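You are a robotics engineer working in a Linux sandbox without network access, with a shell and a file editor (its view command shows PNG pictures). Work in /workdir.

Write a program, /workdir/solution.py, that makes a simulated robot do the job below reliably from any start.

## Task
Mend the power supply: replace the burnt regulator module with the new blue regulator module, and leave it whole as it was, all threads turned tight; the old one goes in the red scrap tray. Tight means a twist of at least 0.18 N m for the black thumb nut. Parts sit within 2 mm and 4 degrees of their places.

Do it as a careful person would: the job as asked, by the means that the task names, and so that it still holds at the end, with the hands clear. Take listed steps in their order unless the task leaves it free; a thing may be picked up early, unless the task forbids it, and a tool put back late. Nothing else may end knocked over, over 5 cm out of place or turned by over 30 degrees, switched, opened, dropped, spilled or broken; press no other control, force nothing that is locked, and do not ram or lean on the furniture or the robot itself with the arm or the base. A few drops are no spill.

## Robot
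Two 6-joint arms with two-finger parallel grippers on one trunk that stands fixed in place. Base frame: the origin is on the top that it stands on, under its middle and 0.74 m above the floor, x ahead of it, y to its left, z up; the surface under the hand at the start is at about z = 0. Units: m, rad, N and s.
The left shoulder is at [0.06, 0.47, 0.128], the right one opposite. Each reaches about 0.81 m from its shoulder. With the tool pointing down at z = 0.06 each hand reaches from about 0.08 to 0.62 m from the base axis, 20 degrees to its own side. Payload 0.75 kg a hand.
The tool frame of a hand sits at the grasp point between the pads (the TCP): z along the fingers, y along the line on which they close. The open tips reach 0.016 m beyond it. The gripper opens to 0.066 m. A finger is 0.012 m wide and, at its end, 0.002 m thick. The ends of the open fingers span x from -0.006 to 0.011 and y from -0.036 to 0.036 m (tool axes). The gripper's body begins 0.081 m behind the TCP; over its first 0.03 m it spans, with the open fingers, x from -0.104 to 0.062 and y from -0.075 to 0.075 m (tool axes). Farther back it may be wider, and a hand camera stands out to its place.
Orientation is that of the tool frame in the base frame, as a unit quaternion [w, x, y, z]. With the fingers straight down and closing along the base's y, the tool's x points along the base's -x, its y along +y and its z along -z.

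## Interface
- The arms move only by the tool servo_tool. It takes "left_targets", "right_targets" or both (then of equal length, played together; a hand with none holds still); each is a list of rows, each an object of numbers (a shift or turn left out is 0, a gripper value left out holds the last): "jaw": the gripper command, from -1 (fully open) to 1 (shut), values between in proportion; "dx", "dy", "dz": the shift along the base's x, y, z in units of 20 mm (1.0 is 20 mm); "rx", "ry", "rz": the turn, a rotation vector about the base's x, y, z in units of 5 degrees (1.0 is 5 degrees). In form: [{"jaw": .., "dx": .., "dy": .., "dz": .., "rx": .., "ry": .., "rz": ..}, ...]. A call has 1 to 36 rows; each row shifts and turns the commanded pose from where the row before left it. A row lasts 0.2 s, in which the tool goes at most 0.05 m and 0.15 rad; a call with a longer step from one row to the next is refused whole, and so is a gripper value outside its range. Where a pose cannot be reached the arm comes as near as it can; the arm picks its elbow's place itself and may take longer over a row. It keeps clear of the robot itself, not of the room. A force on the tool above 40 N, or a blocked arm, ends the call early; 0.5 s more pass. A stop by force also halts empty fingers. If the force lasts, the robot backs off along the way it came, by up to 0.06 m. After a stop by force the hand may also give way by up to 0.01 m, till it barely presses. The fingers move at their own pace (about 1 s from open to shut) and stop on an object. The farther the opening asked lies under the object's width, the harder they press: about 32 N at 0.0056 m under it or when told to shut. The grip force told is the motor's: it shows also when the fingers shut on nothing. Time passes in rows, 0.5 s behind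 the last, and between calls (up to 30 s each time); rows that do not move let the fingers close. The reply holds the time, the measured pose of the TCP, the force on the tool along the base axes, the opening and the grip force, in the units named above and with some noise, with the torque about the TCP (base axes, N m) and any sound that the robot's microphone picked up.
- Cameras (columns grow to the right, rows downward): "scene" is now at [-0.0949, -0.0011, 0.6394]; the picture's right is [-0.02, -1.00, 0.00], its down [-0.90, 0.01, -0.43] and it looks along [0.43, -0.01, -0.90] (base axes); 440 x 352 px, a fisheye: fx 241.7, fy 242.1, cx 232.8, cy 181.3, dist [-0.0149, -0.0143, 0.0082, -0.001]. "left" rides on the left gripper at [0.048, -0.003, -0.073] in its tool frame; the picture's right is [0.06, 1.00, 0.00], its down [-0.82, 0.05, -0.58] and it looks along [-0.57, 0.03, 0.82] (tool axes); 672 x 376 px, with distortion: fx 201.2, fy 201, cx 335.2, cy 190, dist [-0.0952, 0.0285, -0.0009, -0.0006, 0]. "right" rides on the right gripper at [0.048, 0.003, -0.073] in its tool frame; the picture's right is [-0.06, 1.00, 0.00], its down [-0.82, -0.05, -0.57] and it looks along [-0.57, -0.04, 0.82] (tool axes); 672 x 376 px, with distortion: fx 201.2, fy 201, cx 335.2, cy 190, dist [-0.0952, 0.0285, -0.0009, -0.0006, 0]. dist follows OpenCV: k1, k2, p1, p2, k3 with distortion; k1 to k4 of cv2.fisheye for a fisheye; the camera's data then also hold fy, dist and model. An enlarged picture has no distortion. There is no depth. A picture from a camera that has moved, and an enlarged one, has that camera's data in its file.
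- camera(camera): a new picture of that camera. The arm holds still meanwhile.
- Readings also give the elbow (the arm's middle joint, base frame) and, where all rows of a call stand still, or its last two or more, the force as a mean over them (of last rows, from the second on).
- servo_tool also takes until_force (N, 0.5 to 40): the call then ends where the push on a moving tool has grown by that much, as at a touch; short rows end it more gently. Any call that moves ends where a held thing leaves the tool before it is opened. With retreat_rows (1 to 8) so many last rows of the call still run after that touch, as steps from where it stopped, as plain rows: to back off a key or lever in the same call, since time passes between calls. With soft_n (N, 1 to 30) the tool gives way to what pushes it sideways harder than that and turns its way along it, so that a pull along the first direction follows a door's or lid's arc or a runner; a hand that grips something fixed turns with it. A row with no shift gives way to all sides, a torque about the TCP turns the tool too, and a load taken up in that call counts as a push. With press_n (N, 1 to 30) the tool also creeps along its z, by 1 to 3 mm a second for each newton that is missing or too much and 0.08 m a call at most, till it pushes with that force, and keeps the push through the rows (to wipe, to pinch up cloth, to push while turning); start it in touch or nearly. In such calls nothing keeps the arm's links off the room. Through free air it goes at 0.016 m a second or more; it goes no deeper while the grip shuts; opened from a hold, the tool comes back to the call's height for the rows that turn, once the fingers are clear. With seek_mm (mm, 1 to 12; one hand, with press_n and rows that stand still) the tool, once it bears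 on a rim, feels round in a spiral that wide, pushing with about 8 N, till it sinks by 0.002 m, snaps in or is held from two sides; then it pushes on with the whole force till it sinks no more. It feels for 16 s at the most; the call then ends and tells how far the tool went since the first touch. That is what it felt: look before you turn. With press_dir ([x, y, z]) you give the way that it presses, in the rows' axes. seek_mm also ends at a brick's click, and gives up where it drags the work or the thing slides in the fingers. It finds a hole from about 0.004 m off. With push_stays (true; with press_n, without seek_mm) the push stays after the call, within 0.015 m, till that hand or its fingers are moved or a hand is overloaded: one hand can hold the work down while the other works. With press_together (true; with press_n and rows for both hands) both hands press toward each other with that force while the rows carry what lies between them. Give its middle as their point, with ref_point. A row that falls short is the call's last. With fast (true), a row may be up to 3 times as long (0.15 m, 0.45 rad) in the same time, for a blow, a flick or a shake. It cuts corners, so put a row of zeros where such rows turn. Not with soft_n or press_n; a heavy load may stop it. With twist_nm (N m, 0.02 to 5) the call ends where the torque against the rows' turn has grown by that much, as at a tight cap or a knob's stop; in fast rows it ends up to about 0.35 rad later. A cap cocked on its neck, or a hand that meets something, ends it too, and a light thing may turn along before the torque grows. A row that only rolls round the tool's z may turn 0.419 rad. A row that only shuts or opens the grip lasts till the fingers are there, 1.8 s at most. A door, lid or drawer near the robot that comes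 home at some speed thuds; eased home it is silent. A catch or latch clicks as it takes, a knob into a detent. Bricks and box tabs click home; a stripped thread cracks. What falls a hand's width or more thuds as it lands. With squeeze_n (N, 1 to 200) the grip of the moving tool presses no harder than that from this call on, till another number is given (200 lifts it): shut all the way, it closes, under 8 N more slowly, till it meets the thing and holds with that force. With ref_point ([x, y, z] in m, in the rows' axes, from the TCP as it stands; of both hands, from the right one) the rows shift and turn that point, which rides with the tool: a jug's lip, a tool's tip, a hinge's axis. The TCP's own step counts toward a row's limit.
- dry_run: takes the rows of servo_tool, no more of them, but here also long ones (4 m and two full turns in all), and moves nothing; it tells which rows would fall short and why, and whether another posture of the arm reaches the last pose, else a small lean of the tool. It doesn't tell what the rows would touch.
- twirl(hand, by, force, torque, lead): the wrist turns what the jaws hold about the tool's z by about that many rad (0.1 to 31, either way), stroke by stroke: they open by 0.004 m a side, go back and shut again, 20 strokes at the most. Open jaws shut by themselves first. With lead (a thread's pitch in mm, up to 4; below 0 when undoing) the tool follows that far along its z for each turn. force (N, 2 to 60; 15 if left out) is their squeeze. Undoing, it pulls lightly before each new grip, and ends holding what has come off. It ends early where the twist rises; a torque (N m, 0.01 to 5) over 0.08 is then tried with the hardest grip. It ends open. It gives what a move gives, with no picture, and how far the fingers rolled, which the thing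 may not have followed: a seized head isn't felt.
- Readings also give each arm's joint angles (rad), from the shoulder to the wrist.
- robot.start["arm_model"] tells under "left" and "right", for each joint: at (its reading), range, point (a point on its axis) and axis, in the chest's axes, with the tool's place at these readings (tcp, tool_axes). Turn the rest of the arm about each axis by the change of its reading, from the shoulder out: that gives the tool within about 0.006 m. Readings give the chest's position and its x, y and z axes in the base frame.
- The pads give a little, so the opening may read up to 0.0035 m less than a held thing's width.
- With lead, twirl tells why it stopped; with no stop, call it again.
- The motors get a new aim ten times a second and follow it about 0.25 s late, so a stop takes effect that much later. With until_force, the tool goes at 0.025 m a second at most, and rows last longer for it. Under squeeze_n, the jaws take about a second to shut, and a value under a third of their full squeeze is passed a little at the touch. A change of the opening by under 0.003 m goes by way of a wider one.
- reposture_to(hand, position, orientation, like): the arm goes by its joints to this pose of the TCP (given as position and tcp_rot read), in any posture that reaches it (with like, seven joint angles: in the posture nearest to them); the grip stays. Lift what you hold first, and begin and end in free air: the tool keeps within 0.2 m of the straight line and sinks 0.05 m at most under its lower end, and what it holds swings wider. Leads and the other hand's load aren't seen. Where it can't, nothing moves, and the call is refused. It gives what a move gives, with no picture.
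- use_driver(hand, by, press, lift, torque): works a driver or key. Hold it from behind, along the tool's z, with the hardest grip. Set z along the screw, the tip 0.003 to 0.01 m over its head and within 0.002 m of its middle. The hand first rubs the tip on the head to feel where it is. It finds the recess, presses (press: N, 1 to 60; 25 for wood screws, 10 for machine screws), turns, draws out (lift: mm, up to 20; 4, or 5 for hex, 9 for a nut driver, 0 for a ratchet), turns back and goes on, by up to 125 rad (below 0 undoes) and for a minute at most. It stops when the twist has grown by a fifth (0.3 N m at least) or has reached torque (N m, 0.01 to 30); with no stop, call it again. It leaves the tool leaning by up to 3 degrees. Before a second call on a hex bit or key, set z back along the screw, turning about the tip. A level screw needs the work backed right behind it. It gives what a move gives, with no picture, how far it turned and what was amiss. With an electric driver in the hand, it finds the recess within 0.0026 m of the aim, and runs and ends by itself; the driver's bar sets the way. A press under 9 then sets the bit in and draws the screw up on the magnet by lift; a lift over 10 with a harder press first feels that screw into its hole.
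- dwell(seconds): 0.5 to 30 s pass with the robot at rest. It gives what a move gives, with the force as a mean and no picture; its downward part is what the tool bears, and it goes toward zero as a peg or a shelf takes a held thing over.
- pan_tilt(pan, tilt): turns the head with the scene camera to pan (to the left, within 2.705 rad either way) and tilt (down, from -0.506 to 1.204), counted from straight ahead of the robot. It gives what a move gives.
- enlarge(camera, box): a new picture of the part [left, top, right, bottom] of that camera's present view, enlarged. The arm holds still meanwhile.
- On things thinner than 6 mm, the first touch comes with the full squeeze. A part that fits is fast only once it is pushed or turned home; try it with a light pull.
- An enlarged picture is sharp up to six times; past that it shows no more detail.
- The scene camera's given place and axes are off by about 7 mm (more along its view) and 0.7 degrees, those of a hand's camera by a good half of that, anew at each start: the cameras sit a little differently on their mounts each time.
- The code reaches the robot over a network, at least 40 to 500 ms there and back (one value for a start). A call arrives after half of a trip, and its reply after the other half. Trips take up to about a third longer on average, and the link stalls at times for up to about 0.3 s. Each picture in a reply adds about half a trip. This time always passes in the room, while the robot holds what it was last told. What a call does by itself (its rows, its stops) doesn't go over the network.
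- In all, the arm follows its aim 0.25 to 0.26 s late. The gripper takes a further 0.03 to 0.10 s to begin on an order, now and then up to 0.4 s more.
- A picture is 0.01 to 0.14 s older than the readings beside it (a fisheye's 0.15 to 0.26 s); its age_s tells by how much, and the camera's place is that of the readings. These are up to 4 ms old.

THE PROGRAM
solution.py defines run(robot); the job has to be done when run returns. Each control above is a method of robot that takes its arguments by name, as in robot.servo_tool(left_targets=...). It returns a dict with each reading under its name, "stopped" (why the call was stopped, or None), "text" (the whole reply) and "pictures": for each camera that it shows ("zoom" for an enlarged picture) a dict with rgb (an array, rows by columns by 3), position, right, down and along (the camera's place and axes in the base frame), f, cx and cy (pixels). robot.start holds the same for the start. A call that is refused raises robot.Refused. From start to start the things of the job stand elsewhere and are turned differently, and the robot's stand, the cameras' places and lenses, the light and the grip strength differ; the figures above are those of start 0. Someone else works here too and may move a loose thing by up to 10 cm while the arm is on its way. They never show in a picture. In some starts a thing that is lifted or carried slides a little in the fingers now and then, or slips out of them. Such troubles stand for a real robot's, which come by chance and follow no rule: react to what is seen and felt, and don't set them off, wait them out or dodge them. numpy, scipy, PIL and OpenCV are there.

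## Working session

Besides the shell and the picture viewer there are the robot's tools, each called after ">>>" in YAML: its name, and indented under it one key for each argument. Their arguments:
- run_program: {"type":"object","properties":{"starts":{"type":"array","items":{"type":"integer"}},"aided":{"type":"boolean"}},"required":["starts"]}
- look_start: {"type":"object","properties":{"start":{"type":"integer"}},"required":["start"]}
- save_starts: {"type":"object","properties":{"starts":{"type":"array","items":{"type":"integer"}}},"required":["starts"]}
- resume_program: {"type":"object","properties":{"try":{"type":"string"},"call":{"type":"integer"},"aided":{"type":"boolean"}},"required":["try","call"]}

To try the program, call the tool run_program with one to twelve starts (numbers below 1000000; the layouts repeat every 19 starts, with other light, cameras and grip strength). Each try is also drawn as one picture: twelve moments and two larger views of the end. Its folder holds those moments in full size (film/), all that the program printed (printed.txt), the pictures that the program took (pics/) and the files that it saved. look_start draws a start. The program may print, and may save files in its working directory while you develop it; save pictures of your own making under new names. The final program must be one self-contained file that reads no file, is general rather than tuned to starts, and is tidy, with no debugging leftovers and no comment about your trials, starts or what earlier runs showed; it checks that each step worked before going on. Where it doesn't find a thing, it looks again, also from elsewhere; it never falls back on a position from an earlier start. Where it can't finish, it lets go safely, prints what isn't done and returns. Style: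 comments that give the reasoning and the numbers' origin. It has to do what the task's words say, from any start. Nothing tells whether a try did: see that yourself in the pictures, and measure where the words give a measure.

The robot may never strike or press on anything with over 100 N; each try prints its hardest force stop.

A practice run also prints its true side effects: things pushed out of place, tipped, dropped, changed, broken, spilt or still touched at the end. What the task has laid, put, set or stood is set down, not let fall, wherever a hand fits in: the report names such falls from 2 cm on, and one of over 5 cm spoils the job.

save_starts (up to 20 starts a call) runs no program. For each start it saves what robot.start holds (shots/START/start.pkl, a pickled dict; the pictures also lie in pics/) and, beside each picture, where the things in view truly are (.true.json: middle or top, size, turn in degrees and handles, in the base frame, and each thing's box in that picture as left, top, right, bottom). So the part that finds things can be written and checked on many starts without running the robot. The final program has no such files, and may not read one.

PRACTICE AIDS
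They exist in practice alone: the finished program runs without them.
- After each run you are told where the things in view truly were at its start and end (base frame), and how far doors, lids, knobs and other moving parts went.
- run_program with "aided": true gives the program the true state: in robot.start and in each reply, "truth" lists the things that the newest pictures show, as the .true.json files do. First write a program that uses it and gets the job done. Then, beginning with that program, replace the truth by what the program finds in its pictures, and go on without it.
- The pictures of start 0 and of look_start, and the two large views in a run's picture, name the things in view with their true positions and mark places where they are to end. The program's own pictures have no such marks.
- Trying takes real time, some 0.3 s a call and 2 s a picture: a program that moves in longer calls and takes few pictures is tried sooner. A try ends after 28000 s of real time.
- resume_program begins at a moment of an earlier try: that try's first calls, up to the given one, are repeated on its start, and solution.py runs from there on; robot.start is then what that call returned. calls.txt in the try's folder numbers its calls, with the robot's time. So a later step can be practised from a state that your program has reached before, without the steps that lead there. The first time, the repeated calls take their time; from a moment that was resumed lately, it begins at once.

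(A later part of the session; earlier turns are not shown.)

```bash
cd /workdir && cat src/g_job.py
```

```text
# ---------------------------------------------------------------- the job

def grips_round(point, closing, zero, angles, width):
    """Grips along one line, pointing at angles (degrees) round it, with the camera on either side."""
    closing = np.array(closing, float)
    return [Grip(point, side * closing, turn(closing * angle * DEG) @ zero, width) for angle in angles for side in (1, -1)]


ALL_ROUND = np.arange(-180, 180, 7.5)
MODULE_GRIPS = (grips_round((-2, 0, 23), (0, 0, 1), (0, 1, 0), ALL_ROUND, 46)  # from the tab's end to the top
                + grips_round((0, 10.5, 30.5), (0, 0, 1), (0, -1, 0), np.arange(-55, 56, 5), 31)  # the heat sink alone
                + grips_round((0, 0, 30), (1, 0, 0), (0, 1, 0), ALL_ROUND, 38)  # across the board
                + grips_round((0, 10.5, 30.5), (1, 0, 0), (0, -1, 0), np.arange(-45, 46, 15), 34)  # across the fins
                + grips_round((0, 5.1, 36), (0, 1, 0), (0, 0, -1), ALL_ROUND, 20.4))  # from the chip to the fins
# Between the transformer and the stud there is room only for fingers on the chip and the fins.
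PULL_GRIPS = grips_round((0, 5.1, 35), (0, 1, 0), (0, 0, -1), (0, -15), 20.4)
# A module that lies on its side can be taken so at a slant, which the socket allows too.
# At 37 degrees the camera clears the mat by about 13 mm.
PLUG_GRIP = Grip((0, 5.1, 37), (0, -1, 0), (np.sin(37 * DEG), 0, -np.cos(37 * DEG)), 20.4)
COVER_GRIPS = grips_round((0, 0, 87), (0, 1, 0), (0, 0, -1), (0, -15, 15, -30, 30), 14.4)
TRANSFORMER_GRIPS = grips_round((-23, 26, 44), (1, 0, 0), (0, 0, -1), (0,), 46.5)
# The nut lies on the tool's axis, the fingertips 4 mm above its underside.
NUT_GRIP = Grip((0, 0, 10.5), (0, 1, 0), (0, 0, -1), 24.4, 25, PAD * (0, 0, 1))
# To take a twist it must lie on the middle of the pads, or they roll off it.
WRENCH_GRIP = Grip((0, 0, 10.5), (0, 1, 0), (0, 0, -1), 24.4)
PLUG_HAND = hand_points(PLUG_GRIP.opening)
COVER_MARGINS, NUT_MARGINS = (0.022, 0.012), (0.035, 0.022)  # bare mat round a part laid aside: wished for, needed
STROKE = 2.85  # the last joint turns 3.05 rad either way
THREAD = 6 * MM  # how far a nut rises till it is free: about seven strokes
TIGHT = 0.3  # N m: well over the 0.18 asked for, and well under the 0.5 at which the fingers slip


def steep(grips, pose):
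    """Those grips that come from at least 33 degrees above the bench, the steepest first."""
    slopes = [(pose @ grip.pose)[2, 2] for grip in grips]
    return [grips[k] for k in np.argsort(np.round(slopes, 2), kind="stable") if slopes[k] < -np.sin(33 * DEG)]


class Job(Worker):

    def __init__(self, robot):
        self.chassis = Thing("the chassis", CHASSIS)
        self.cover = Thing("the cover", COVER, symmetry=2)
        self.tray = Thing("the scrap tray", TRAY, symmetry=2)
        self.new = Thing("the new module", NEW_MODULE, MODULE_DOWNS)
        self.old = Thing("the burnt module", OLD_MODULE, MODULE_DOWNS)
        self.nuts = [Thing("a thumb nut", NUT, symmetry=30) for _ in STUDS]
        super().__init__(robot, [self.chassis, self.cover, self.tray, self.new, self.old, *self.nuts])
        self.chassis.mount = self.cover.mount = np.eye(4)
        self.old.mount = SEAT
        for nut, stud in zip(self.nuts, STUDS):
            nut.mount = stud @ shift(z=COVER_TOP)
        self.home = self.seen = None  # where the supply is to end, and where it was last seen
        self.berths = []  # the poses on the mat that would do for the cover
        self.failed_grips = []  # tried in vain on the new module, as it lies now
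        self.strokes = dict.fromkeys(self.nuts, 0)  # how often each nut has been turned back

    @property
    def supply(self):
        """The part by which the supply is recognised."""
        return self.chassis if self.cover.mount is None else self.cover

    def record(self, thing, pose):
        """A jump of the supply is someone else's doing, so it is not to be undone."""
        super().record(thing, pose)
        if thing.mount is not None:
            now = self.chassis.pose
            if self.home is None or norm(gap(self.seen, now)[:2]) > 0.025:
                self.home = now if self.home is None else now @ inverse(self.seen) @ self.home
            self.seen = now

    # ---- getting ready

    def prepare(self):
        """The supply and the new module lie on the left, so the right arm is put aside."""
        right = Arm(self.robot, "right")
        right.anchor()
        right.follow(right.swing(right.posture(standing(0.28, -0.42, 0, 0.27) @ DOWN)))
        self.arm.anchor()
        supply = self.calibrate()
        self.survey()
        # Till the cover is off, the socket is taken to be at the far end.
        self.cover.front = supply[:3, 3] - self.shoulder
        self.record(self.cover, supply)
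        self.locate(self.tray)
        self.locate(self.new)

    def spot_supply(self):
        """The supply's pose as the head sees it, with the hand out of its view."""
        self.swing_to(standing(0.32, 0.4, 0, 0.27) @ DOWN)
        for pan, tilt in ((0.35, 1.1), (0.5, 1.0)):
            self.arm.note(self.robot.pan_tilt(pan=pan, tilt=tilt))
            self.arm.play([STILL] * 2)
            self.head = self.head_view()
            for _, guess in self.cover.guesses(self.head, np.array([0.28, 0.14]), 0.22, 5):
                fit = find_cover(self.head_view(place(guess, rectangle(-0.1, 0.1, -0.08, 0.08, COVER_TOP))), guess)
                if fit:
                    return standing(*fit.pose[:2, 3], heading(fit.pose))
        raise Trouble("the power supply cannot be found")

    def calibrate(self):
        """Find the errors of the arm's readings by looking at the cover's vents from many sides."""
        arm, supply = self.arm, self.spot_supply()
        arm.sightings, fingers = [], False
        for yaw, roll, lean in ((0, 0, -0.2), (0, 0.4, -0.2), (0, -0.4, -0.2), (0, 0, -0.6), (1.3, 0, -0.1), (-1.3, 0, -0.1),
                                (2.4, 0, -0.4), (0, 0, 0.15)):
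            above = standing(*supply[:2, 3], self.outward(supply[:3, 3]), COVER_TOP)
            if not self.swing_to(above @ spin(roll, lean) @ spin(z=yaw) @ DOWN @ shift(0.005, 0, -0.1)):
                continue
            if not fingers:
                fingers = arm.sight_fingers()
                arm.calibrate()
            view = arm.look(place(supply, VENTS[:, :3]), 0.03 if len(arm.sightings) < 3 else 0.01)
            fit = find_cover(view, supply)
            log('cal', fingers, fit and (fit.matched, fit.expected, mmdeg(gap(supply, fit.pose))))  #D
            if fit:
                arm.sight(fit, "supply")
                supply = arm.calibrate()["supply"]
        log('zero', arm.zero / DEG, 'mount', six(inverse(arm.told_mount) @ arm.mount), np.abs(arm.misfit).max())  #D
        if not fingers or len(arm.sightings) < 6 or np.abs(arm.misfit).max() > 7:
            raise Trouble("the hand's camera could not be calibrated")
        return supply

    # ---- putting the supply where the hand can work on it

    def workable(self, space, pose):
        """Whether the hand can get at both nuts and at the socket of a supply that stands at a pose."""
        tools = [self.upright(place(pose @ stud, (0, 0, 0.13)), roll) for stud in STUDS for roll in (-2.5, -1, 1, 2.5)]
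        return (all(self.room_for(space, tool, NUT_GRIP.opening, 0) > 0.02 for tool in tools) and
                all(self.room_for(space, pose @ spin(z=off) @ SEAT @ PLUG_GRIP.pose, PLUG_GRIP.opening) > 0.011
                    for off in (-4 * DEG, 4 * DEG)))

    def can_slide(self, space, end):
        """Whether the supply meets nothing on its way to a pose."""
        rooms = [space.room(place(between(self.chassis.pose, end, part), hull(CHASSIS))).min() for part in np.linspace(0, 1, 9)]
        return min(rooms) >= min(0.012, rooms[0])

    def align_supply(self):
        """Draw the supply nearer or turn it, as little as will do."""
        for _ in range(4):
            self.locate(self.supply)
            space, start = self.space(*self.with_parts(self.chassis)), self.chassis.pose
            if self.workable(space, start):
                if self.cover.mount is not None:
                    space = self.space(self.new)
                    self.berths = list(self.poses_aside(self.cover, self.handle_grip(), 0.015, space))
                return
            moves = itertools.product(np.arange(0, 0.13, 0.015), (0, -0.8, 0.8), np.arange(-180, 180, 6) * DEG)
            for distance, way, angle in sorted(moves, key=lambda move: move[0] + 0.1 * abs(move[2]) + MM * abs(move[1])):
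                step = turn((0, 0, self.outward(start[:3, 3]) + way)) @ (-distance, 0, 0)
                # The supply slides only roughly to its aim, so that lies a little farther on.
                aim = shift(*step + 5 * MM * unit(step)) @ start @ spin(z=angle + 4 * DEG * np.sign(angle))
                if (self.workable(space, shift(*step) @ start @ spin(z=angle)) and self.workable(space, aim)
                        and self.can_slide(space, aim)):
                    self.slide_supply(aim)
                    break
            else:
                break
        raise Trouble("the supply cannot be brought within the hand's reach")

    def slide_supply(self, end):
        """Slide the supply on the mat, by its handle or, when it is open, by its transformer."""
        supply, start = self.supply, self.chassis.pose
        space = self.space(*self.with_parts(supply))
        grips = COVER_GRIPS[:2] if supply is self.cover else TRANSFORMER_GRIPS
        for part, grip in itertools.product((1, 0.5, 0.25), self.nearest_first(grips, start)):
            poses = [between(start, end, part * k / 4) for k in range(5)]
            if all(self.room_for(space, pose @ grip.pose, grip.opening) > 0.01 for pose in poses):
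                break
        else:
            raise Trouble("the supply cannot be taken hold of")
        log('slide', mmdeg(gap(start, end)), part)  #D
        self.reach_for(supply, grip)
        self.grasp(supply, grip)
        lead = np.zeros(6)  # how far the soft arm must be ahead of the supply to move it
        for _ in range(12):
            self.regard()
            left = gap(supply.pose, poses[-1])
            log('sliding', mmdeg(left), mmdeg(lead), self.arm.force, self.arm.opening)  #D
            if norm(left[:2]) < 4 * MM and abs(left[5]) < 3 * DEG:
                break
            step = 0.8 * left / max(1, norm(left[:2]) / 0.015, abs(left[5]) / (12 * DEG))
            tool = self.arm.pose
            aim = shift(*lead[:2] + step[:2], 4 * MM) @ frame(tool[:3, 3], turn((0, 0, step[5])) @ tool[:3, :3])
            aim[2, 3] = (start @ grip.pose)[2, 3] + 4 * MM  # a light pull upwards eases the friction
            self.move(aim, 0.003, free=False)
            lead = np.clip(gap(self.arm.pose, aim), -0.015, 0.015)
        reached = standing(*supply.pose[:2, 3], heading(supply.pose))
        self.move(reached @ grip.pose, 0.003, free=False)
        self.seen = reached
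        self.let_go(reached)

    def restore_supply(self):
        """Put the supply back where it stood, unless it is nearly there."""
        for _ in range(4):
            self.locate(self.cover)
            now = self.chassis.pose
            home = self.home if self.home[:3, 0] @ now[:3, 0] > 0 else self.home @ spin(z=np.pi)
            left = gap(now, home)
            log('from home', mmdeg(left))  #D
            if norm(left[:2]) < 0.02 and abs(left[5]) < 15 * DEG:
                return
            if not self.can_slide(self.space(*self.with_parts(self.cover)), home):
                break
            self.slide_supply(home)
        if norm(left[:2]) > 0.045 or abs(left[5]) > 27 * DEG:
            raise Trouble("the supply does not go back to its place")

    def nearest_first(self, grips, pose):
        """Steep grips first, and of these the one that turns the wrist the least."""
        out = turn((0, 0, self.outward(pose[:3, 3])))[:, 0]
        return sorted(grips, key=lambda grip: round((pose @ grip.pose)[2, 2], 2) + 0.004 * (pose @ grip.pose)[:3, 0] @ out)

    # ---- the new module: from lying anyhow to lying on its side

    def side_poses(self, space):
        """Poses on its side from which the new module can be taken for plugging in, the best first."""
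        module, tried = self.new, []
        rest = module.rests[MODULE_DOWNS.index(ON_SIDE)]
        pointing = np.arctan2(*(rest @ PLUG_GRIP.pose)[1::-1, 2])
        for spot in self.spots(space, 0.05, module.pose[:3, 3]):
            if all(norm(spot - other) > 0.03 for other in tried):
                tried.append(spot)
                # Pointing straight away from the shoulder, the slanted hand would stretch its wrist out.
                for off in np.array([45, 30, 60, 75, -45, -30, -60, -75, -90]) * DEG:
                    pose = standing(*spot[:2], self.outward(spot) + off - pointing) @ rest
                    if all(self.room_for(space, pose @ spin(x=slip) @ PLUG_GRIP.pose, PLUG_GRIP.opening) > 0.01
                           for slip in (-4 * DEG, 4 * DEG)) and self.leaves_room(module, pose):
                        yield pose

    def roomy(self, space, grips, pose, need=0.011):
        """Those grips that have room on a part at a pose."""
        return (grip for grip in steep(grips, pose) if self.room_for(space, pose @ grip.pose, grip.opening) > need)

    def next_move(self, space):
        """The grip and the end of the first of the fewest moves that make the new module ready for plugging in."""
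        module, ends = self.new, list(self.side_poses(space))
        grips = [grip for grip in MODULE_GRIPS if grip not in self.failed_grips]
        spots = self.spots(space, 0.06, module.pose[:3, 3])[:48:6]
        stages = [standing(*spot[:2], self.outward(spot) + yaw) @ rest
                  for spot, rest, yaw in itertools.product(spots, module.rests[:3], np.arange(8) * np.pi / 4)]
        choices = list(filter(None, (list(self.roomy(space, grips, module.pose, need)) for need in (0.011, 0.007, 0.005))))
        for _ in range(3):
            for now, need in zip(choices, (0.011, 0.007)):
                for end in ends:
                    both = list(self.roomy(space, now, end, need))
                    if both:
                        return min(both, key=lambda grip: max((module.pose @ grip.pose)[2, 2], (end @ grip.pose)[2, 2])), end
            onward = []
            for end in ends:
                onward += list(self.roomy(space, [grip for grip in grips if grip not in onward], end))
            ends = [stage for stage in stages if any(self.roomy(space, onward, stage))]
        self.berths, self.failed_grips = [], []  # the next try is to be less choosy
        raise Trouble("there is no room to turn the new module")

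    def turn_new_module(self):
        """Lay the new module on its side; where it lies cramped, it is first moved into the open."""
        module = self.new
        if self.held:
            self.lay_aside()
< truncated lines 263-370 >
..., self.cover)
        return roll

    def regrip_nut(self, nut, roll, grip=NUT_GRIP):
        """Open the fingers round a nut on its stud, roll them to an angle and centre them on it anew.

        Returns how high the nut stands over the cover.
        """
        arm, self.held = self.arm, None
        arm.jaws(grip.opening - 3 * MM)
        if not arm.anchored:
            arm.anchor()
        arm.roll_to(roll)
        view = self.look_at(nut, nut.pose, 8 * MM)
        leeway = (0.01, 0.01, 0.005, 0.005, 0.005, 0.001)
        fit = self.measure(nut, view, nut.pose, leeway) or best_of(
            self.measure(nut, view, shift(x, y) @ nut.pose, leeway) for x, y in itertools.product((-5 * MM, 0, 5 * MM), repeat=2))
        if not fit:
            raise Trouble("a thumb nut is not where it was")
        nut.pose, nut.mount[2, 3] = self.spun(fit.pose, roll), (inverse(self.cover.pose) @ fit.pose)[2, 3]
        log('nut', nut.mount[2, 3] / MM - 73, mmdeg(gap(nut.pose @ grip.pose, arm.pose)))  #D
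        # The soft arm wanders by 2 mm as it rolls, which does no harm.
        if norm(gap(nut.pose @ grip.pose, arm.pose)[:3]) > 2.5 * MM:
            arm.trim(nut.pose @ grip.pose, (0, 0, 0), 1.5 * MM, 1)
            log('    trimmed', mmdeg(gap(nut.pose @ grip.pose, arm.pose)))  #D
        return nut.mount[2, 3] - COVER_TOP

    def comes_off(self, force):
        """Pull the held part straight up with no more than a force (N), and tell whether it comes free."""
        arm, start = self.arm, self.arm.pose
        for _ in range(24):
            self.check(arm.steer(start, STEP))
            rise = gap(start, arm.pose)[2]
            log('pull', mmdeg(gap(start, arm.pose)), arm.force, arm.load)  #D
            if rise > 0.012 and arm.load > -4.5:
                return True
            if rise > 0.016 or arm.load < -force:  # the supply is coming along
                break
        self.move(start, 0.003, free=False)
        return False

    def undo_nut(self, nut):
        arm = self.arm
        if nut.mount is not None:
            roll = self.reach_for_nut(nut, WRENCH_GRIP)
            self.grasp(nut, WRENCH_GRIP)
            self.check(arm.roll_to(roll - 0.8, 0.1))
            for _ in range(14):
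                rise = self.regrip_nut(nut, STROKE)
                self.grasp(nut, NUT_GRIP)
                self.check(arm.roll_to(-STROKE))
                self.strokes[nut] += 1
                # A nut that is free must not be turned on or let go: it would topple off the stud.
                # One that is not would lift the supply's end at about 8 N.
                if (self.strokes[nut] >= 7 or rise > THREAD - 2 * MM) and self.comes_off(6.5):
                    break
            else:
                raise Trouble("a thumb nut does not come off its stud")
            self.lift(0.015)
        if self.held:
            self.lay_aside()
        self.locate(nut)

    def handle_grip(self):
        cover = self.cover
        grip = self.best_grip(cover, self.nearest_first(COVER_GRIPS, cover.pose), space=self.space(*self.with_parts(cover)))
        if not grip:
            raise Trouble("the cover's handle is out of reach")
        return grip

    def lift_cover(self):
        cover, chassis = self.cover, self.chassis
        for _ in range(3):
            if self.held:
                self.lay_aside()
            self.locate(cover)
            if cover.mount is None and self.lies_aside(cover):
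                break
            grip = self.handle_grip()
            self.spot_aside(cover, grip, COVER_MARGINS)
            self.take(cover, grip, 0.03)
            self.move(shift(z=0.07) @ self.arm.pose)
        else:
            raise Trouble("the cover does not come to lie aside")
        # The cover looks alike from both ends; only the open chassis tells which end has the socket.
        front = chassis.front
        self.locate(chassis)
        if chassis.front @ front < 0:
            cover.pose, cover.front = cover.pose @ spin(z=np.pi), -cover.front

    # ---- changing the modules

    def scrap_old_module(self):
        old = self.old
        if not self.held:
            self.locate(self.tray)
            if old.mount is not None:
                self.locate(self.chassis)
                grip = self.best_grip(old, self.nearest_first(PULL_GRIPS, old.pose), space=self.space(old, self.chassis))
            elif self.scrapped():
                return
            else:
                self.locate(old)
                grip = self.best_grip(old, steep(MODULE_GRIPS, old.pose))
            if not grip:
                raise Trouble("the burnt module is out of reach")
            self.reach_for(old, grip, self.chassis if old.mount is not None else old)
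            self.grasp(old, grip)
            if old.mount is not None and not self.comes_off(14):  # the socket holds with about 8 N
                raise Trouble("the burnt module sticks in its socket")
            self.lift(0.035)
        else:
            self.locate(self.tray)
        self.regard()
        pose = self.resting_pose([self.tray.pose @ shift(z=TRAY_FLOOR)])
        self.travel(shift(z=0.04) @ self.tool_for(pose))
        before = self.tray.pose
        self.confirm(self.tray, 0.01)
        self.set_down(self.tray.pose @ inverse(before) @ pose)
        old.pose = None  # it settles as it likes
        if not self.scrapped():
            raise Trouble("the burnt module does not lie in the tray")

    def scrapped(self):
        """Whether something as dark and as large as the burnt module lies within the red tray."""
        self.locate(self.tray)
        view = self.look_at(self.tray, self.tray.pose)
        flat = tone(view.flatten(self.tray.pose @ shift(z=0.02), (0.045, 0.037), MM))
        redness = flat[..., 0] - flat[..., 1]
        other = cv2.morphologyEx((redness < 0.4 * np.percentile(redness, 75)).astype(np.uint8), cv2.MORPH_OPEN, np.ones((7, 7), np.uint8))
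        log('in tray', other.sum(), np.percentile(redness, [5, 25, 75]), [a.mean() - c for a, c in zip(np.nonzero(other), (37, 45))])  #D
        return 400 < other.sum() < 3000  # square millimetres; the module's faces have 700 to 1750

    def plug_new_module(self):
        new, arm, chassis = self.new, self.arm, self.chassis
        if self.held:
            self.locate(chassis)
        elif new.mount is not None:
            self.locate(chassis)
            self.reach_for(new, PLUG_GRIP, chassis)
            self.grasp(new, PLUG_GRIP)
            self.lift(0.03)
        else:
            self.align_supply()
            self.turn_new_module()
            self.take(new, PLUG_GRIP)
        self.regard()
        for height in (0.035, 0.015):
            (self.travel if height > 0.02 else self.move)(self.tool_for(chassis.pose @ shift(z=height) @ SEAT))
            self.regard()
            self.confirm(chassis, margin=0)

        def push(goal):
            """The socket's rim stands 7 mm above the seat. Its contacts yield at 12 N and then snap."""
            if self.lower(goal, 15) < 5 * MM and not arm.snapped:
                self.lower(goal, 24)
            return arm.snapped

        self.insert(chassis.pose @ SEAT, 7 * MM, push)
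        self.move(shift(z=-3 * MM) @ arm.pose, 0.003, free=False)  # ease the push before the fingers open
        new.mount = SEAT
        self.let_go(chassis.pose @ SEAT)
        self.confirm(chassis, 0.01, 0)
        view = self.look_at(new, new.pose)
        fit = best_of(self.measure(new, view, shift(z=up) @ new.pose, (3 * MM, 3 * MM, 5 * MM, DEG, DEG, DEG)) for up in (0, 5 * MM))
        log('seated', fit and six(inverse(new.pose) @ fit.pose))  #D
        if not fit or gap(new.pose, fit.pose)[2] > 2.5 * MM:
            raise Trouble("the new module is not home in its socket")

    # ---- closing the supply

    def put_cover_on(self):
        cover, chassis = self.cover, self.chassis
        if cover.mount is None:
            if not self.held:
                self.locate(chassis)
                self.locate(cover)
                space = self.space(cover, *self.with_parts(chassis))
                grip = self.best_grip(cover, [
                    grip for grip in self.nearest_first(COVER_GRIPS, chassis.pose)
                    if min(self.room_for(space, shift(z=up) @ chassis.pose @ grip.pose, grip.opening, 0) for up in (0, 0.09)) > 0.01
                ], space=space)
                if not grip:
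                    raise Trouble("the cover's handle is out of reach")
                self.take(cover, grip, 0.04)
            self.regard()
            # The cover hides what lies below it. A look from beside errs by 3 mm, but tells whether the chassis is still there.
            before = chassis.pose
            self.locate(chassis)
            if norm(gap(before, chassis.pose)[:3]) > 7 * MM:
                self.lay_aside()
                raise Trouble("the chassis is not where it was")
            self.record(chassis, before)
            self.travel(shift(z=0.09) @ self.tool_for(chassis.pose))
            self.regard()
            # On the studs' tips it would stand 14 mm high, on one of them 7 mm.
            self.insert(chassis.pose, 0.0135, lambda goal: self.lower(goal) < 3.5 * MM)
            cover.mount = np.eye(4)
            self.let_go(chassis.pose)
        self.locate(cover)
        log('cover on', six(cover.pose))  #D
        if abs(cover.pose[2, 3]) > 3.5 * MM or cover.pose[2, 2] < np.cos(2.5 * DEG):
            cover.mount = None
            raise Trouble("the cover does not sit on the chassis")

    def start_nut(self, nut, stud):
        """Put a nut over its stud and give it a first turn."""
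        cover = self.cover
        if self.held:
            self.locate(cover)
        else:
            self.locate(nut)
            space = self.space(nut)
            nut.pose = max((self.spun(nut.pose, roll) for roll in (0, -0.8, 0.8, -1.6, 1.6)),
                           key=lambda pose: min(self.room_for(space, pose @ NUT_GRIP.pose, NUT_GRIP.opening), 0.0085))
            self.take(nut, NUT_GRIP)
        self.regard()

        def seat():
            return self.spun(cover.pose @ stud @ shift(z=COVER_TOP + THREAD - MM), 0.15 - STROKE)

        tool = self.tool_for(seat())
        self.travel(shift(z=0.045) @ tool @ shift(-self.cover_behind(tool)))
        self.confirm(cover)
        self.move(shift(z=0.045) @ self.tool_for(seat()))
        # On the stud's tip it would stand 5 mm higher.
        self.insert(seat(), 6 * MM, lambda goal: self.lower(goal) < 3 * MM)
        nut.pose = seat()
        nut.mount = inverse(cover.pose) @ nut.pose
        self.arm.roll_to(STROKE, 0.16, twist_nm=0.1)

    def fasten_nut(self, nut, stud):
        if nut.mount is None:
            self.start_nut(nut, stud)
        else:
            self.reach_for_nut(nut, NUT_GRIP)
        for _ in range(14):
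            rise = self.regrip_nut(nut, -STROKE)
            self.grasp(nut, NUT_GRIP)
            # A stop by twist swings the wrist back a little, so it only tells that the nut is down.
            if self.arm.roll_to(STROKE, 0.16, twist_nm=0.1) and rise < THREAD / 2 and self.tighten(nut):
                self.locate(self.cover)
                return
        self.let_go(nut.pose)
        self.undo_nut(nut)
        raise Trouble("a thumb nut does not run down its stud")

    def tighten(self, nut):
        """Turn a nut in small steps till the twist, less the wrist's own friction, is enough."""
        arm = self.arm

        def step():
            arm.play(arm.roll_rows(0.05) + [STILL] * 2)
            log('twist', arm.twist, arm.opening)  #D
            return arm.twist

        self.regrip_nut(nut, -0.8, WRENCH_GRIP)
        friction = np.median([step() for _ in range(5)])
        self.grasp(nut, WRENCH_GRIP)
        # The twist grows by 0.04 N m a step, so two readings in a row rule out noise.
        twists = [step()]
        while len(twists) < 30:
            twists.append(step())
            if np.mean(twists[-2:]) - friction > TIGHT - 0.02:
                print(f"a thumb nut is tightened to {twists[-1] - friction:.2f} N m")
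                self.held = None
                arm.jaws(WRENCH_GRIP.opening)
                self.move(shift(z=BACK) @ arm.pose, 0.006)
                return True
        return False

    # ---- the order of work, and what to do when a step fails

    def steps(self):
        (far, near), (far_stud, near_stud) = self.nuts, STUDS
        return [("get ready", self.prepare),
                ("bring the supply within reach", self.align_supply),
                ("turn the new module on its side", self.turn_new_module),
                ("undo the first nut", lambda: self.undo_nut(far)),
                ("undo the second nut", lambda: self.undo_nut(near)),
                ("lift the cover off", self.lift_cover),
                ("put the burnt module in the scrap tray", self.scrap_old_module),
                ("plug the new module in", self.plug_new_module),
                ("put the cover on", self.put_cover_on),
                ("fasten the first nut", lambda: self.fasten_nut(far, far_stud)),
                ("fasten the second nut", lambda: self.fasten_nut(near, near_stud)),
                ("put the supply back in its place", self.restore_supply),
                ("take the hand clear", lambda: self.travel(self.middle))]

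    def recover(self, keep_hold):
        """Get the hand free after a trouble. A loose part may stay in it for another try."""
        arm, thing = self.arm, self.held
        if not arm.anchored:
            arm.anchor()
        if thing and thing.mount is not None:
            pose = frame(self.chassis.pose[:3, 3], turn((0, 0, heading(self.chassis.pose)))) @ thing.mount
            self.move(shift(z=min(0, self.tool_for(pose)[2, 3] - arm.pose[2, 3])) @ arm.pose, 0.003, free=False)
            self.let_go(pose)
        elif thing and not keep_hold:
            self.lay_aside()

    def perform(self, step):
        """Do a step, trying it up to six times; returns whether it was done."""
        for attempt in range(7):
            try:
                if attempt:
                    self.recover(keep_hold=attempt % 2 == 1)
                if attempt < 6:
                    step()
                    return True
            except (Trouble, self.robot.Refused) as trouble:
                print(f"trouble: {trouble}")
                log('TROUBLE', trouble, traceback.format_exc().count('File'), [l.strip()[-30:] for l in traceback.format_exc().split('\n') if 'File' in l][1:])  #D
                if not isinstance(trouble, Trouble):
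                    self.arm.forget_command()
        return False


def run(robot):
    job = Job(robot)
    steps = job.steps()
    for done, (_, step) in enumerate(steps):
        if not job.perform(step):
            job.perform(steps[-1][1])
            print("Not done: " + "; ".join(name for name, _ in steps[done:-1]))
            return
    print("The power supply is mended.")
```

```bash
cd /workdir && sed -n 258,375p src/g_job.py
```

```text
    def turn_new_module(self):
        """Lay the new module on its side; where it lies cramped, it is first moved into the open."""
        module = self.new
        if self.held:
            self.lay_aside()
        for _ in range(6):
            self.locate(module)
            space = self.space(module)
            if module.lies(ON_SIDE) and self.best_grip(module, [PLUG_GRIP], space=space):
                return
            grip, end = self.next_move(space)
            log('move', MODULE_GRIPS.index(grip), grip.width, (module.pose @ grip.pose)[:3, 2], (end @ grip.pose)[:3, 2], end[:3, 3])  #D
            self.failed_grips.append(grip)
            self.take(module, grip)
            self.failed_grips = []
            self.set_down(end)
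        raise Trouble("the new module does not stay on its side")

    # ---- laying parts aside

    def hinders_plugging(self, thing, pose, module, margin):
        """Whether a part at a pose is in the way of the slanted hand that holds the new module at a pose."""
        tool = inverse(pose) @ module @ PLUG_GRIP.pose
        return near_box(thing.solid, np.vstack([place(tool @ shift(z=-back), PLUG_HAND) for back in (0, BACK)]), margin)

    def leaves_room(self, thing, pose, margin=0.025):
        """Whether a part at a pose leaves room for plugging the new module in and for laying the cover aside."""
        if self.new.mount is not None:
            return True
        loose = {part: part.pose for part in (self.new, *self.nuts) if part.mount is None and part.pose is not None}
        loose[thing] = pose

        def harmless(part, pose):
            modules = [self.chassis.pose @ SEAT] + [loose[other] for other in loose if other is self.new is not part]
            return not any(self.hinders_plugging(part, pose, module, margin) for module in modules)

        def vacant(berth):
            return not any(near_box(COVER, place(inverse(berth) @ at, part.solid.corners), 0.02) for part, at in loose.items())

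        return harmless(thing, pose) and (thing is self.cover or self.cover.mount is None or not self.berths or
                                          any(vacant(berth) and harmless(self.cover, berth) for berth in self.berths))

    def lies_aside(self, thing):
        """Whether a part lies upright on the mat and out of the way, as it may not after a fall."""
        return (abs(thing.pose[2, 3] - thing.rests[0][2, 3]) < 4 * MM and thing.pose[2, 2] > np.cos(4 * DEG)
                and self.leaves_room(thing, thing.pose, 0.012))

    def poses_aside(self, thing, grip, margin, space):
        """Upright poses on the mat for a part, with a margin (m) of bare mat round it, the best first."""
        points = hull(thing.solid)
        for spot in self.spots(space, points[:, 1].max() + margin, thing.pose[:3, 3]):
            for yaw in np.array([0, 30, -30, 60, -60, 90, -90]) * DEG:
                like = self.spun(frame(spot), 0) if thing in self.nuts else thing.pose
                pose = standing(*spot[:2], heading(like) + yaw) @ thing.rests[0]
                if (space.room(place(pose, points)).min() > margin and place(pose, points)[:, 1].max() < HAND_LIMIT - 0.01
                        and self.room_for(space, pose @ grip.pose, grip.opening) > 0.0075
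                        and self.room_for(space, shift(z=0.1) @ pose @ grip.pose, grip.opening, 0) > 0.018):
                    yield pose

    def spot_aside(self, thing, grip, margins):
        space = self.space(thing)
        for margin in margins:
            for pose in self.poses_aside(thing, grip, margin, space):
                if self.leaves_room(thing, pose):
                    return pose
        self.berths = []  # the next try need not keep them free
        raise Trouble(f"there is no room to lay {thing.name} aside")

    def resting_pose(self, floors):
        """The best way to put the held module down on one of some floors: as low as the hand's slant allows."""
        module, space, found = self.held, self.space(), []
        along, closing = (inverse(self.in_hand)[:3, k] for k in (2, 1))
        for floor, lean, yaw in itertools.product(floors, (0, 25, -25, 45, -45), np.arange(8) * np.pi / 4):
            pose = floor @ spin(z=yaw) @ module.resting(turn(closing * lean * DEG) @ along)
            tool = self.tool_for(pose)
            room = self.room_for(space, tool, self.grip.opening)
            if room > 0.004:
                strain = norm(self.arm.posture(tool) - self.arm.posture(self.middle))
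                height = place(pose, module.solid.middle)[2] + 0.1 * abs(lean) * MM * (abs(along[2]) < 0.9)
                found.append((min(room, 0.011) - 0.0005 * strain - 0.5 * height + 0.00005 * abs(lean), pose))
        if not found:
            raise Trouble(f"there is no room to put {module.name} down")
        return max(found, key=lambda pair: pair[0])[1]

    def lay_aside(self):
        """Set what the hand holds down on the mat."""
        thing = self.held
        self.regard()
        if thing is self.cover:
            pose = self.spot_aside(thing, self.grip, COVER_MARGINS)
        elif thing in self.nuts:
            pose = self.spot_aside(thing, NUT_GRIP, NUT_MARGINS)
        else:
            pose = self.resting_pose([frame(spot) for spot in self.spots(self.space(), 0.06, thing.pose[:3, 3])[:20:5]])
        self.set_down(pose)

    # ---- opening the supply

    def spun(self, pose, roll):
        """A nut's pose, taken to be turned so that gripping it puts the last joint at an angle."""
        return standing(*pose[:2, 3], heading(self.upright(pose[:3, 3], roll) @ inverse(NUT_GRIP.pose)), pose[2, 3])

    def cover_behind(self, tool):
        """How far the cover's middle lies behind the tool's axis, where the fingers would hide its vents."""
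        return max(0.0, 0.01 - place(inverse(tool), self.cover.pose[:3, 3])[0])

    def reach_for_nut(self, nut, grip):
        """Bring the open fingers round a nut on its stud; returns the last joint's angle."""
        self.locate(self.cover)
        roll = min((1.0, -0.6, 2.4), key=lambda roll: self.cover_behind(self.upright(nut.pose[:3, 3], roll)))
        nut.mount = inverse(self.cover.pose) @ self.spun(nut.pose, roll)
        self.record(self.cover, self.cover.pose)
        self.reach_for(nut, grip, self.cover)
        return roll

    def regrip_nut(self, nut, roll, grip=NUT_GRIP):
        """Open the fingers round a nut on its stud, roll them to an angle and centre them on it anew.
```

```bash
cd /workdir && cat src/f_hand.py
```

```text
# ---------------------------------------------------------------- finding, taking and setting down

# The middle of the pads' contact, in the tool frame: the fingertips lie 3.5 mm off the tool's axis.
PAD = np.array([3.5, 0, 10]) * MM
SLACK = 14 * MM  # how much wider than a thing the fingers open for it
STEP = 2.5 * MM  # near contact: the arm presses 1 to 4 N harder for each millimetre
BACK = 35 * MM  # from this far back the camera sees a thing between the fingers
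# The arm stays within the width of its own foot, since a wall may stand beside that.
ELBOW_LIMIT, HAND_LIMIT = 0.495, 0.535


class Grip:
    """A way to hold a thing: the tool's pose in the thing's frame, and the width between the pads."""

    def __init__(self, point, closing, pointing, width, squeeze=200, pad=PAD):
        closing, pointing = unit(np.array(closing, float)), unit(np.array(pointing, float))
        self.pose = frame(np.array(point) * MM, np.c_[np.cross(closing, pointing), closing, pointing]) @ shift(*-pad)
        self.width, self.squeeze, self.opening = width * MM, squeeze, width * MM + SLACK


def best_of(fits):
    return max(filter(None, fits), key=lambda fit: fit.score, default=None)


class Worker:
    """The left arm at the bench: it finds things, moves clear of them, takes them and sets them down."""

    def __init__(self, robot, things):
        self.robot, self.things = robot, things
        self.arm = Arm(robot, "left")
        self.shoulder = self.arm.chain.points[1]
        self.middle = standing(0.3, 0.2, self.outward(np.array([0.3, 0.2])), 0.22) @ DOWN
        self.head_lens = robot.start["pictures"]["scene"]
        self.bench, self.head, self.views = None, None, []
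        self.held = self.grip = self.in_hand = None

    # ---- moving clear of things

    def space(self, *leaving):
        return Space(self.bench, [thing for thing in self.things
                                  if thing.pose is not None and thing not in (*leaving, self.held)])

    def outward(self, point):
        """The direction from the shoulder to a point, as an angle."""
        return np.arctan2(*(point[:2] - self.shoulder[:2])[::-1])

    def upright(self, point, roll=0.0):
        """The tool pointing down at a point, its last joint turned by an angle about the tool's z."""
        return frame(point) @ spin(z=self.outward(point)) @ DOWN @ spin(z=roll + self.arm.zero[5] * self.arm.roll_sign)

    def body(self, opening):
        """Points all over the hand and what it holds, in the tool frame."""
        if self.held:
            return np.vstack([hand_points(self.arm.opening), place(self.in_hand, hull(self.held.solid))])
        return hand_points(opening)

    def clearance(self, space, joints, points, strictness=20):
        """How far some points of the tool frame, and the forearm, keep from everything.

        Each millimetre beyond the sideways limits costs as many as the strictness says.
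        """
        pose, links, _ = self.arm.chain.links(joints)
        points = place(pose, points)
        # With the elbow folded, the robot's guard keeps the hand 0.115 m from the middle of its column and upper arm.
        own = np.vstack([links[0], np.linspace(links[1], links[2], 6)])
        spare = norm(points[:, None] - own).min() - 0.115 if joints[2] > 2.3 else 1.0
        points = np.vstack([points, np.linspace(links[2], links[4], 8) - (0, 0, 0.04)])
        beyond = max(links[2, 1] - ELBOW_LIMIT, points[:, 1].max() - HAND_LIMIT)
        # The mat's height is known well, so 3 mm above it are as good as 8 mm beside a thing.
        return min(spare, space.clearance(points), points[:, 2].min() + 5 * MM, 0.022 - strictness * beyond)

    def room_for(self, space, pose, opening, back=BACK):
        """The hand's clearance at a pose and on the way in along its fingers; below 0 if out of reach."""
        points, least = hand_points(opening), np.inf
        if space.clearance(place(pose, points)) == 0:
            return 0.0
        for distance in (0, back):
            joints = self.arm.posture(pose @ shift(z=-distance))
            least = min(least, -1.0 if joints is None else self.clearance(space, joints, points))
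            if least <= 0:
                break
        return least

    def raised(self, pose, height):
        """The posture above a pose, drawn in or out a little where the arm's reach needs it."""
        way = self.outward(pose[:3, 3])
        for slide in (0, -0.03, 0.03, -0.06, 0.06, -0.1, 0.1, 0.15):
            above = shift(slide * np.cos(way), slide * np.sin(way), max(0, height - pose[2, 3])) @ pose
            joints = self.arm.posture(above)
            if joints is not None and self.arm.chain.links(joints)[1][2, 1] < ELBOW_LIMIT:
                return above
        raise Trouble("no posture above a pose")

    def route(self, goal):
        """The lowest clear way to a pose, up, across and down, as a joint path; None if there is none."""
        arm, space = self.arm, self.space()
        points = self.body(arm.opening)
        if arm.posture(goal) is None:
            return None
        ends = [self.clearance(space, joints, points, 1) for joints in (arm.joints, arm.posture(goal))]
        ways = []
        for via, height in itertools.product(([], [arm.posture(self.middle)]), (0, 0.06, 0.09, 0.12, 0.15, 0.18, 0.21, 0.25)):
            try:
                up = arm.line(self.raised(arm.pose, height))
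                across = up[-1:]
                for joints in (*via, arm.posture(self.raised(goal, height))):
                    across += arm.swing(joints, across[-1])
                down = arm.line(goal, start=across[-1])
            except Trouble:
                continue
            # Swings are quick and loose, so they need more room than the straight moves at the ends.
            needs = (min(0.01, ends[0] - 2 * MM), 0.022, min(0.01, ends[1] - 2 * MM))
            spare = min(self.clearance(space, joints, points, 1) - need
                        for path, need in zip((up, across, down), needs) for joints in path)
            ways.append((spare, up + across + down))
            if spare >= 0:
                break
        spare, path = max(ways, key=lambda way: way[0], default=(-1, None))
        log('travel', len(ways), len(path or ()), round(spare / MM))  #D
        return path if spare > -0.01 else None

    def travel(self, goal):
        path = self.route(goal)
        if not path:
            raise Trouble("no clear way for the hand")
        self.go(path)

    def swing_to(self, goal):
        """Swing to a pose high above the things, for which no map is needed; False if out of reach."""
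        joints = self.arm.posture(goal)
        if joints is None or self.arm.chain.links(joints)[1][2, 1] > ELBOW_LIMIT:
            return False
        self.go(self.arm.swing(joints))
        self.arm.play([STILL])
        return True

    def check(self, stopped):
        self.check_hold()
        if stopped:
            raise Trouble(f"the hand was stopped: {stopped}")

    def go(self, path, **options):
        self.check(self.arm.follow(path, **options))

    def move(self, goal, stride=0.01, **options):
        self.go(self.arm.line(goal, stride), **options)

    def line_up(self, goal, way, distance, within=0.4 * MM):
        """Stop a distance (m) short of a pose, exactly on the line that leads to it along a direction."""
        before = shift(*-distance * np.array(way)) @ goal
        self.move(before, 0.006)
        self.arm.trim(before, way, within)
        self.check_hold()

    # ---- finding

    def head_view(self, points=None):
        """A picture from the head: of the bench's left half, or enlarged round some points."""
        box = [80, 20, 380, 320]
        if points is not None:
            pixels = self.head.project(points) - self.head.centre
            radius = norm(pixels)[:, None]  # the lens is close to an equidistant fisheye
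            lens = self.head_lens
            pixels = pixels / radius * lens["f"] * np.arctan(radius / self.head.f) + (lens["cx"], lens["cy"])
            size = lens["rgb"].shape[1::-1]
            box = [int(v) for v in (*np.maximum(pixels.min(0), 0), *np.minimum(pixels.max(0), size))]
        picture = self.robot.enlarge(camera="scene", box=box)["pictures"]["zoom"]
        return View(picture, camera_pose(picture))

    def open_wide(self):
        if not self.held and self.arm.opening < FULL_OPENING - 5 * MM:
            self.arm.jaws(FULL_OPENING)

    def survey(self):
        """Map the bench anew, from the head and from stations spread over the hand's reach."""
        arm, views = self.arm, []
        if self.bench:
            self.travel(self.middle)
        self.open_wide()
        for x, y, lean, roll in ((0.3, 0.15, -0.25, 1.57), (0.26, 0, -0.25, 1.57), (0.12, 0.13, -0.25, 1.57),
                                 (0.12, 0.13, 0, 0), (0.26, 0, 0, 0), (0.38, 0.1, 0, 0), (0.38, 0.1, -0.5, 2.6),
                                 (0.36, 0.3, -0.5, 2.6), (0.36, 0.3, -0.25, 1.57), (0.34, 0.4, 0, 0)):
            station = standing(x, y, self.outward(np.array([x, y])), 0.22) @ spin(y=lean) @ DOWN @ spin(z=roll)
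            if self.swing_to(shift(z=0.05 * bool(self.held)) @ station):
                views.append(arm.look())
        self.head = self.head_view()
        self.bench = Bench([self.head, *views])
        for thing in self.things:
            if thing.pose is not None and thing is not self.held:
                self.bench.forget(thing)
        self.views = views + [self.head_view(rectangle(x, x + 0.32, y, y + 0.32, 0))
                              for x in (-0.05, 0.2) for y in (-0.1, 0.17)]
        log('survey', len(views))  #D
        dump('survey', head=vd(self.head), views=[vd(v) for v in self.views], heights=self.bench.heights.copy())  #D

    def vantages(self, point, distance):
        """Poses from which the camera has a clear look at a point, the nearest first."""
        arm, space, found = self.arm, self.space(), []
        points = self.body(FULL_OPENING)
        # The picture is free of the fingers 14 degrees off the tool's axis; a held cover leaves only its sides free.
        wide = self.held and self.held.solid is COVER
        asides, leans = ((-42 * DEG, 42 * DEG), (0, -0.2)) if wide else ((0,), (0, -0.35, 0.35, -0.7, 0.6))
        for farther in (1, 1.4):
            for aside, lean, roll in itertools.product(asides, leans, np.arange(-3, 4) * 0.8):
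                ray = turn((aside, 0, 0)) @ turn((0, -14 * DEG, 0))[:, 2] * farther * distance / np.cos(aside)
                sight = arm.mount[:3, 3] + np.outer((0, 0.65, 1), ray)
                pose = spin(z=self.outward(point)) @ spin(y=lean) @ DOWN @ spin(z=roll)
                pose[:3, 3] = point - place(pose, sight[2])
                joints = arm.posture(pose)
                if joints is not None and self.clearance(space, joints, points) > 0.02:
                    hidden = space.clearance(place(pose, sight[:2])) < 0.01
                    found.append((np.abs(joints - arm.joints).max() + 3 * abs(lean) + 3 * hidden + 5 * farther, pose))
            if len(found) > 3:
                break
        poses = []
        for _, pose in sorted(found, key=lambda pair: pair[0]):
            if all(norm(gap(pose, other)[3:]) > 1 for other in poses):
                poses.append(pose)
        return poses

    def neighbours(self, thing, pose):
        return [(other.solid, other.pose) for other in self.things if other is not thing and other.pose is not None
                and (other is self.held or norm(other.pose[:3, 3] - pose[:3, 3]) < other.radius + thing.radius + 0.02)]

    def look_at(self, thing, pose, margin=0.012):
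        self.arm.play([STILL])
        view = self.arm.look(place(pose, thing.solid.corners), margin)
        self.check_hold()
        if self.held:
            self.held.pose = view.tool @ self.in_hand
        return view

    def measure(self, thing, view, guess, leeway=(0.02, 0.02, 0.5 * MM, 0.5 * DEG, 0.5 * DEG, 0.4), axes=np.eye(3)):
        """Fit a thing to a picture from a near guess; None unless the picture bears it out."""
        others = self.neighbours(thing, guess)
        if thing.solid is COVER:
            fit = find_cover(view, guess, [pair for pair in others if pair[0] is not CHASSIS])
            log('  fit cover', fit and (fit.matched, fit.expected, mmdeg(gap(guess, fit.pose))))  #D
            sketch(view, thing, fit.pose if fit else guess, [], VENTS)  #D
            return fit
        fit = Fit([view], guess, lambda view, pose: thing.solid.edges(view, pose, others),
                  np.array([4, 2.5, 1.5, 0.8, 0.5]) * MM, leeway, axes)
        likeness = thing.likeness(view, fit.pose, others)
        log('  fit', thing.name, fit.matched, round(fit.share, 2), round(likeness, 2), mmdeg(gap(guess, fit.pose)))  #D
        sketch(view, thing, fit.pose, others)  #D
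        fit.score = fit.share + likeness
        # True fits score 1.4 and more; other things taken for this one stay under 1.2.
        return fit if fit.matched > 25 and fit.share > 0.42 and fit.score > 1.2 else None

    def recognise(self, thing, view, guess):
        """The thing in a picture, at a guessed pose or within a few centimetres of it."""
        fits = [self.measure(thing, view, guess)]
        if not fits[0] or fits[0].share < 0.8:
            fits += [self.measure(thing, view, thing.polish(view, pose))
                     for _, pose in thing.guesses(view, place(guess, thing.solid.middle), 0.03, 1)]
        return best_of(fits)

    def candidates(self, thing):
        """Where the survey's pictures suggest that a thing lies, the likeliest first."""
        found = []
        for view in self.views:
            ray = view.rays(np.array(view.rgb.shape[1::-1]) * (0.5, 0.5 if view.tool is None else 0.3))
            found += thing.guesses(view, view.eye - ray * view.eye[2] / ray[2], 0.17, 2)
        taken = [place(other.pose, other.solid.middle) for other in self.things
                 if other is not thing and other.solid is thing.solid and other.pose is not None]
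        for score, pose in sorted(found, key=lambda pair: -pair[0]):
            middle = place(pose, thing.solid.middle)
            if score > 0.3 and all(norm(middle - other) > 1.5 * thing.radius for other in taken):
                log('candidate', thing.name, round(score, 2), middle / MM)  #D
                taken.append(middle)
                yield pose

    def inspect(self, thing, guess, looks):
        """Look at a place from up to so many sides, till the thing is recognised there."""
        poses = self.vantages(place(guess, thing.solid.middle), 0.12 + 1.3 * thing.radius)
        for path in itertools.islice(filter(None, map(self.route, poses[:4])), looks):
            self.go(path)
            self.open_wide()
            fit = self.recognise(thing, self.look_at(thing, guess, 0.02), guess)
            if fit:
                self.record(thing, fit.pose)
                return True
        return False

    def locate(self, thing):
        """Find a thing: where it last was, or else anywhere on the bench."""
        if thing.pose is not None and self.inspect(thing, thing.pose, 2):
            return
        for attempt in range(3):
            if thing.pose is not None or attempt or not self.views:
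                print(f"looking for {thing.name} again")
                self.forget(thing)
                self.survey()
            if any(self.inspect(thing, guess, 2) for guess in itertools.islice(self.candidates(thing), 4)):
                return
        raise Trouble(f"{thing.name} cannot be found")

    def with_parts(self, thing):
        """A thing and all that moves with it."""
        return [part for part in self.things if part.mount is not None] if thing.mount is not None else [thing]

    def forget(self, thing):
        for part in self.with_parts(thing):
            part.pose = None

    def record(self, thing, pose):
        """Note where a thing is."""
        if thing.symmetry == 2 and pose[:3, 0] @ thing.front < 0:
            pose = pose @ spin(z=np.pi)
        for part in self.with_parts(thing):
            part.pose = pose if part is thing else pose @ inverse(thing.mount) @ part.mount
            part.front = part.pose[:3, 0]
            self.bench.forget(part)
        check(self, thing)  #D

    def confirm(self, thing, within=6 * MM, margin=0.012):
        """Measure a thing anew from where the hand is now."""
        fit = self.measure(thing, self.look_at(thing, thing.pose, margin), thing.pose)
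        if not fit or norm(gap(thing.pose, fit.pose)[:3]) > within:
            raise Trouble(f"{thing.name} is not where it was")
        self.record(thing, fit.pose)

    # ---- taking and setting down

    def best_grip(self, thing, grips, pose=None, space=None):
        """The first of some grips that has ample room, or the roomiest that will do; None if none does."""
        pose, space = thing.pose if pose is None else pose, space or self.space(thing)
        best, most = None, 5 * MM
        for grip in grips:
            room = self.room_for(space, pose @ grip.pose, grip.opening)
            if room > most + (2 * MM if best else 0):
                best, most = grip, room
            if most > 0.012:
                break
        return best

    def reach_for(self, thing, grip, landmark=None):
        """Bring the open fingers round a thing, after a last look at it or at what it is mounted on."""
        self.arm.jaws(grip.opening)
        self.travel(thing.pose @ grip.pose @ shift(z=-BACK))
        self.confirm(landmark or thing)
        goal = thing.pose @ grip.pose
        self.line_up(goal, goal[:3, 2], 0.02)
        aim = goal
        for _ in range(3):  # friction in the shoulder may hold the hand up by a few millimetres
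            self.move(aim, 0.005, free=False)
            short = gap(self.arm.pose, goal)[2]
            log('at', mmdeg(gap(goal, self.arm.pose)))  #D
            if abs(short) < 1.5 * MM:
                break
            aim = shift(z=np.clip(short, -3 * MM, 3 * MM)) @ aim
        if norm(gap(goal, self.arm.pose)[:3]) > 5 * MM:
            raise Trouble(f"the fingers did not get round {thing.name}")

    def grasp(self, thing, grip):
        arm = self.arm
        arm.play(arm.relax())
        arm.jaws(0, squeeze_n=grip.squeeze)
        log('grasp', thing.name, arm.opening, arm.grip_force)  #D
        if abs(arm.opening + MM - grip.width) > 3 * MM:  # the pads give by about a millimetre
            arm.jaws(grip.opening)
            raise Trouble(f"the grip on {thing.name} failed")
        self.held, self.grip, self.in_hand = thing, grip, inverse(arm.pose) @ thing.pose
        self.empty_bias, self.views = arm.bias.copy(), []  # the survey's pictures are out of date now

    def take(self, thing, grip, height=0.025):
        self.reach_for(thing, grip)
        self.grasp(thing, grip)
        self.lift(height)

    def lift(self, height):
        self.held.mount = None
        self.move(shift(z=height) @ self.arm.pose, 0.005)

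    def check_hold(self):
        """The fingers close on nothing when a thing has slipped out."""
        thing = self.held
        if thing and self.arm.opening < self.grip.width - 6 * MM:
            self.held, self.arm.bias = None, self.empty_bias
            if thing.mount is None:
                thing.pose = None
            raise Trouble(f"{thing.name} slipped out of the fingers")

    def regard(self):
        """Measure how the held thing sits in the fingers now; it may have slid or swung between the pads."""
        thing, arm = self.held, self.arm
        view = self.look_at(thing, arm.pose @ self.in_hand, 8 * MM)

        def fit_from(x, z, swing):
            slide = shift(*PAD) @ shift(x * MM, 0, z * MM) @ spin(y=swing * DEG) @ shift(*-PAD)
            return self.measure(thing, view, view.tool @ slide @ self.in_hand,
                                (8 * MM, 2 * MM, 8 * MM, 3 * DEG, 10 * DEG, 3 * DEG), view.tool[:3, :3])

        fit = fit_from(0, 0, 0)
        if not fit or fit.share < 0.7 or norm(gap(thing.pose, fit.pose)[:3]) > 2.5 * MM:
            # Fins and knurls repeat, so a pose farther off must match clearly more edges to be believed.
            for other in filter(None, itertools.starmap(fit_from, itertools.product((0, -5, 5), (0, 6), (0, -12, 12)))):
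                if not fit or other.matched * other.share > 1.15 * fit.matched * fit.share:
                    fit = other
        if fit:
            thing.pose, self.in_hand = fit.pose, inverse(view.tool) @ fit.pose
            log('in hand', thing.name, six(self.in_hand @ self.grip.pose))  #D
            check(self, thing)  #D
        return fit

    def tool_for(self, pose):
        """The tool's pose that puts the held thing at a pose."""
        return pose @ inverse(self.in_hand)

    def set_down(self, pose):
        """Carry the held thing to a pose on the bench, press it lightly onto that and let go."""
        self.travel(shift(z=0.025) @ self.tool_for(pose))
        self.regard()
        goal = self.tool_for(pose)
        self.move(shift(z=0.01) @ goal, 0.006)
        self.lower(goal)
        self.let_go(pose)

    def lower(self, goal, force=4):
        """Go down to a pose in small steps till the hand bears with a force (N); returns the height left."""
        arm = self.arm
        for _ in range(30):
            self.check(arm.steer(goal, -STEP))
            height = gap(goal, arm.pose)[2]
            log('down', mmdeg(gap(goal, arm.pose)), arm.force, arm.load)  #D
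            if arm.snapped or height < -7 * MM or arm.load > force:
                break
        return height

    def insert(self, pose, entry, push):
        """Put the held part into a close fit that begins at a height (m) over its pose.

        push(goal) lowers the tool and tells whether the part went in. The arm scatters by half a
        millimetre, so a part that catches is tried at the same place again, and then round about.
        """
        angles = np.array([0, 3, 1, 4, 2, 5]) * np.pi / 3
        for x, y in [(0, 0)] * 3 + list(1.3 * MM * np.c_[np.sin(angles), np.cos(angles)]):
            self.move(shift(z=entry + 0.016) @ self.tool_for(pose), 0.006)
            slide = self.regard() and self.in_hand @ self.grip.pose
            if slide is None or norm(place(slide, PAD) - PAD) > 9 * MM or norm(turn_vector(slide)) > 12 * DEG:
                raise Trouble(f"{self.held.name} sits badly in the fingers")
            goal = self.tool_for(pose @ shift(x, y))
            self.move(shift(z=entry + 0.01) @ goal, 0.003)
            log('hover', x / MM, y / MM, mmdeg(gap(goal, self.arm.pose)))  #D
            if push(goal):
                return
            self.move(shift(z=entry + 0.01) @ goal, 0.003, free=False)
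        raise Trouble(f"{self.held.name} does not go into its place")

    def let_go(self, pose):
        arm, thing = self.arm, self.held
        self.held, thing.front = None, pose[:3, 0]
        self.record(thing, pose)
        arm.jaws(self.grip.opening)
        arm.bias = self.empty_bias
        self.move(arm.pose @ shift(z=-BACK), 0.006)

    def spots(self, space, radius, near):
        """Places on the bare mat with a radius of room, the best first: roomy and near a point."""
        grid = np.array(list(itertools.product(np.arange(-0.04, 0.5, 0.02), np.arange(-0.1, 0.5, 0.02), [0])))
        room, reach = space.room(grid), norm(grid[:, :2] - self.shoulder[:2])
        cost = 0.3 * norm(grid[:, :2] - near[:2]) - np.minimum(room, radius + 0.05) + 0.5 * np.abs(reach - 0.38)
        return [grid[k] for k in np.argsort(cost) if room[k] > radius and 0.22 < reach[k] < 0.53]
```

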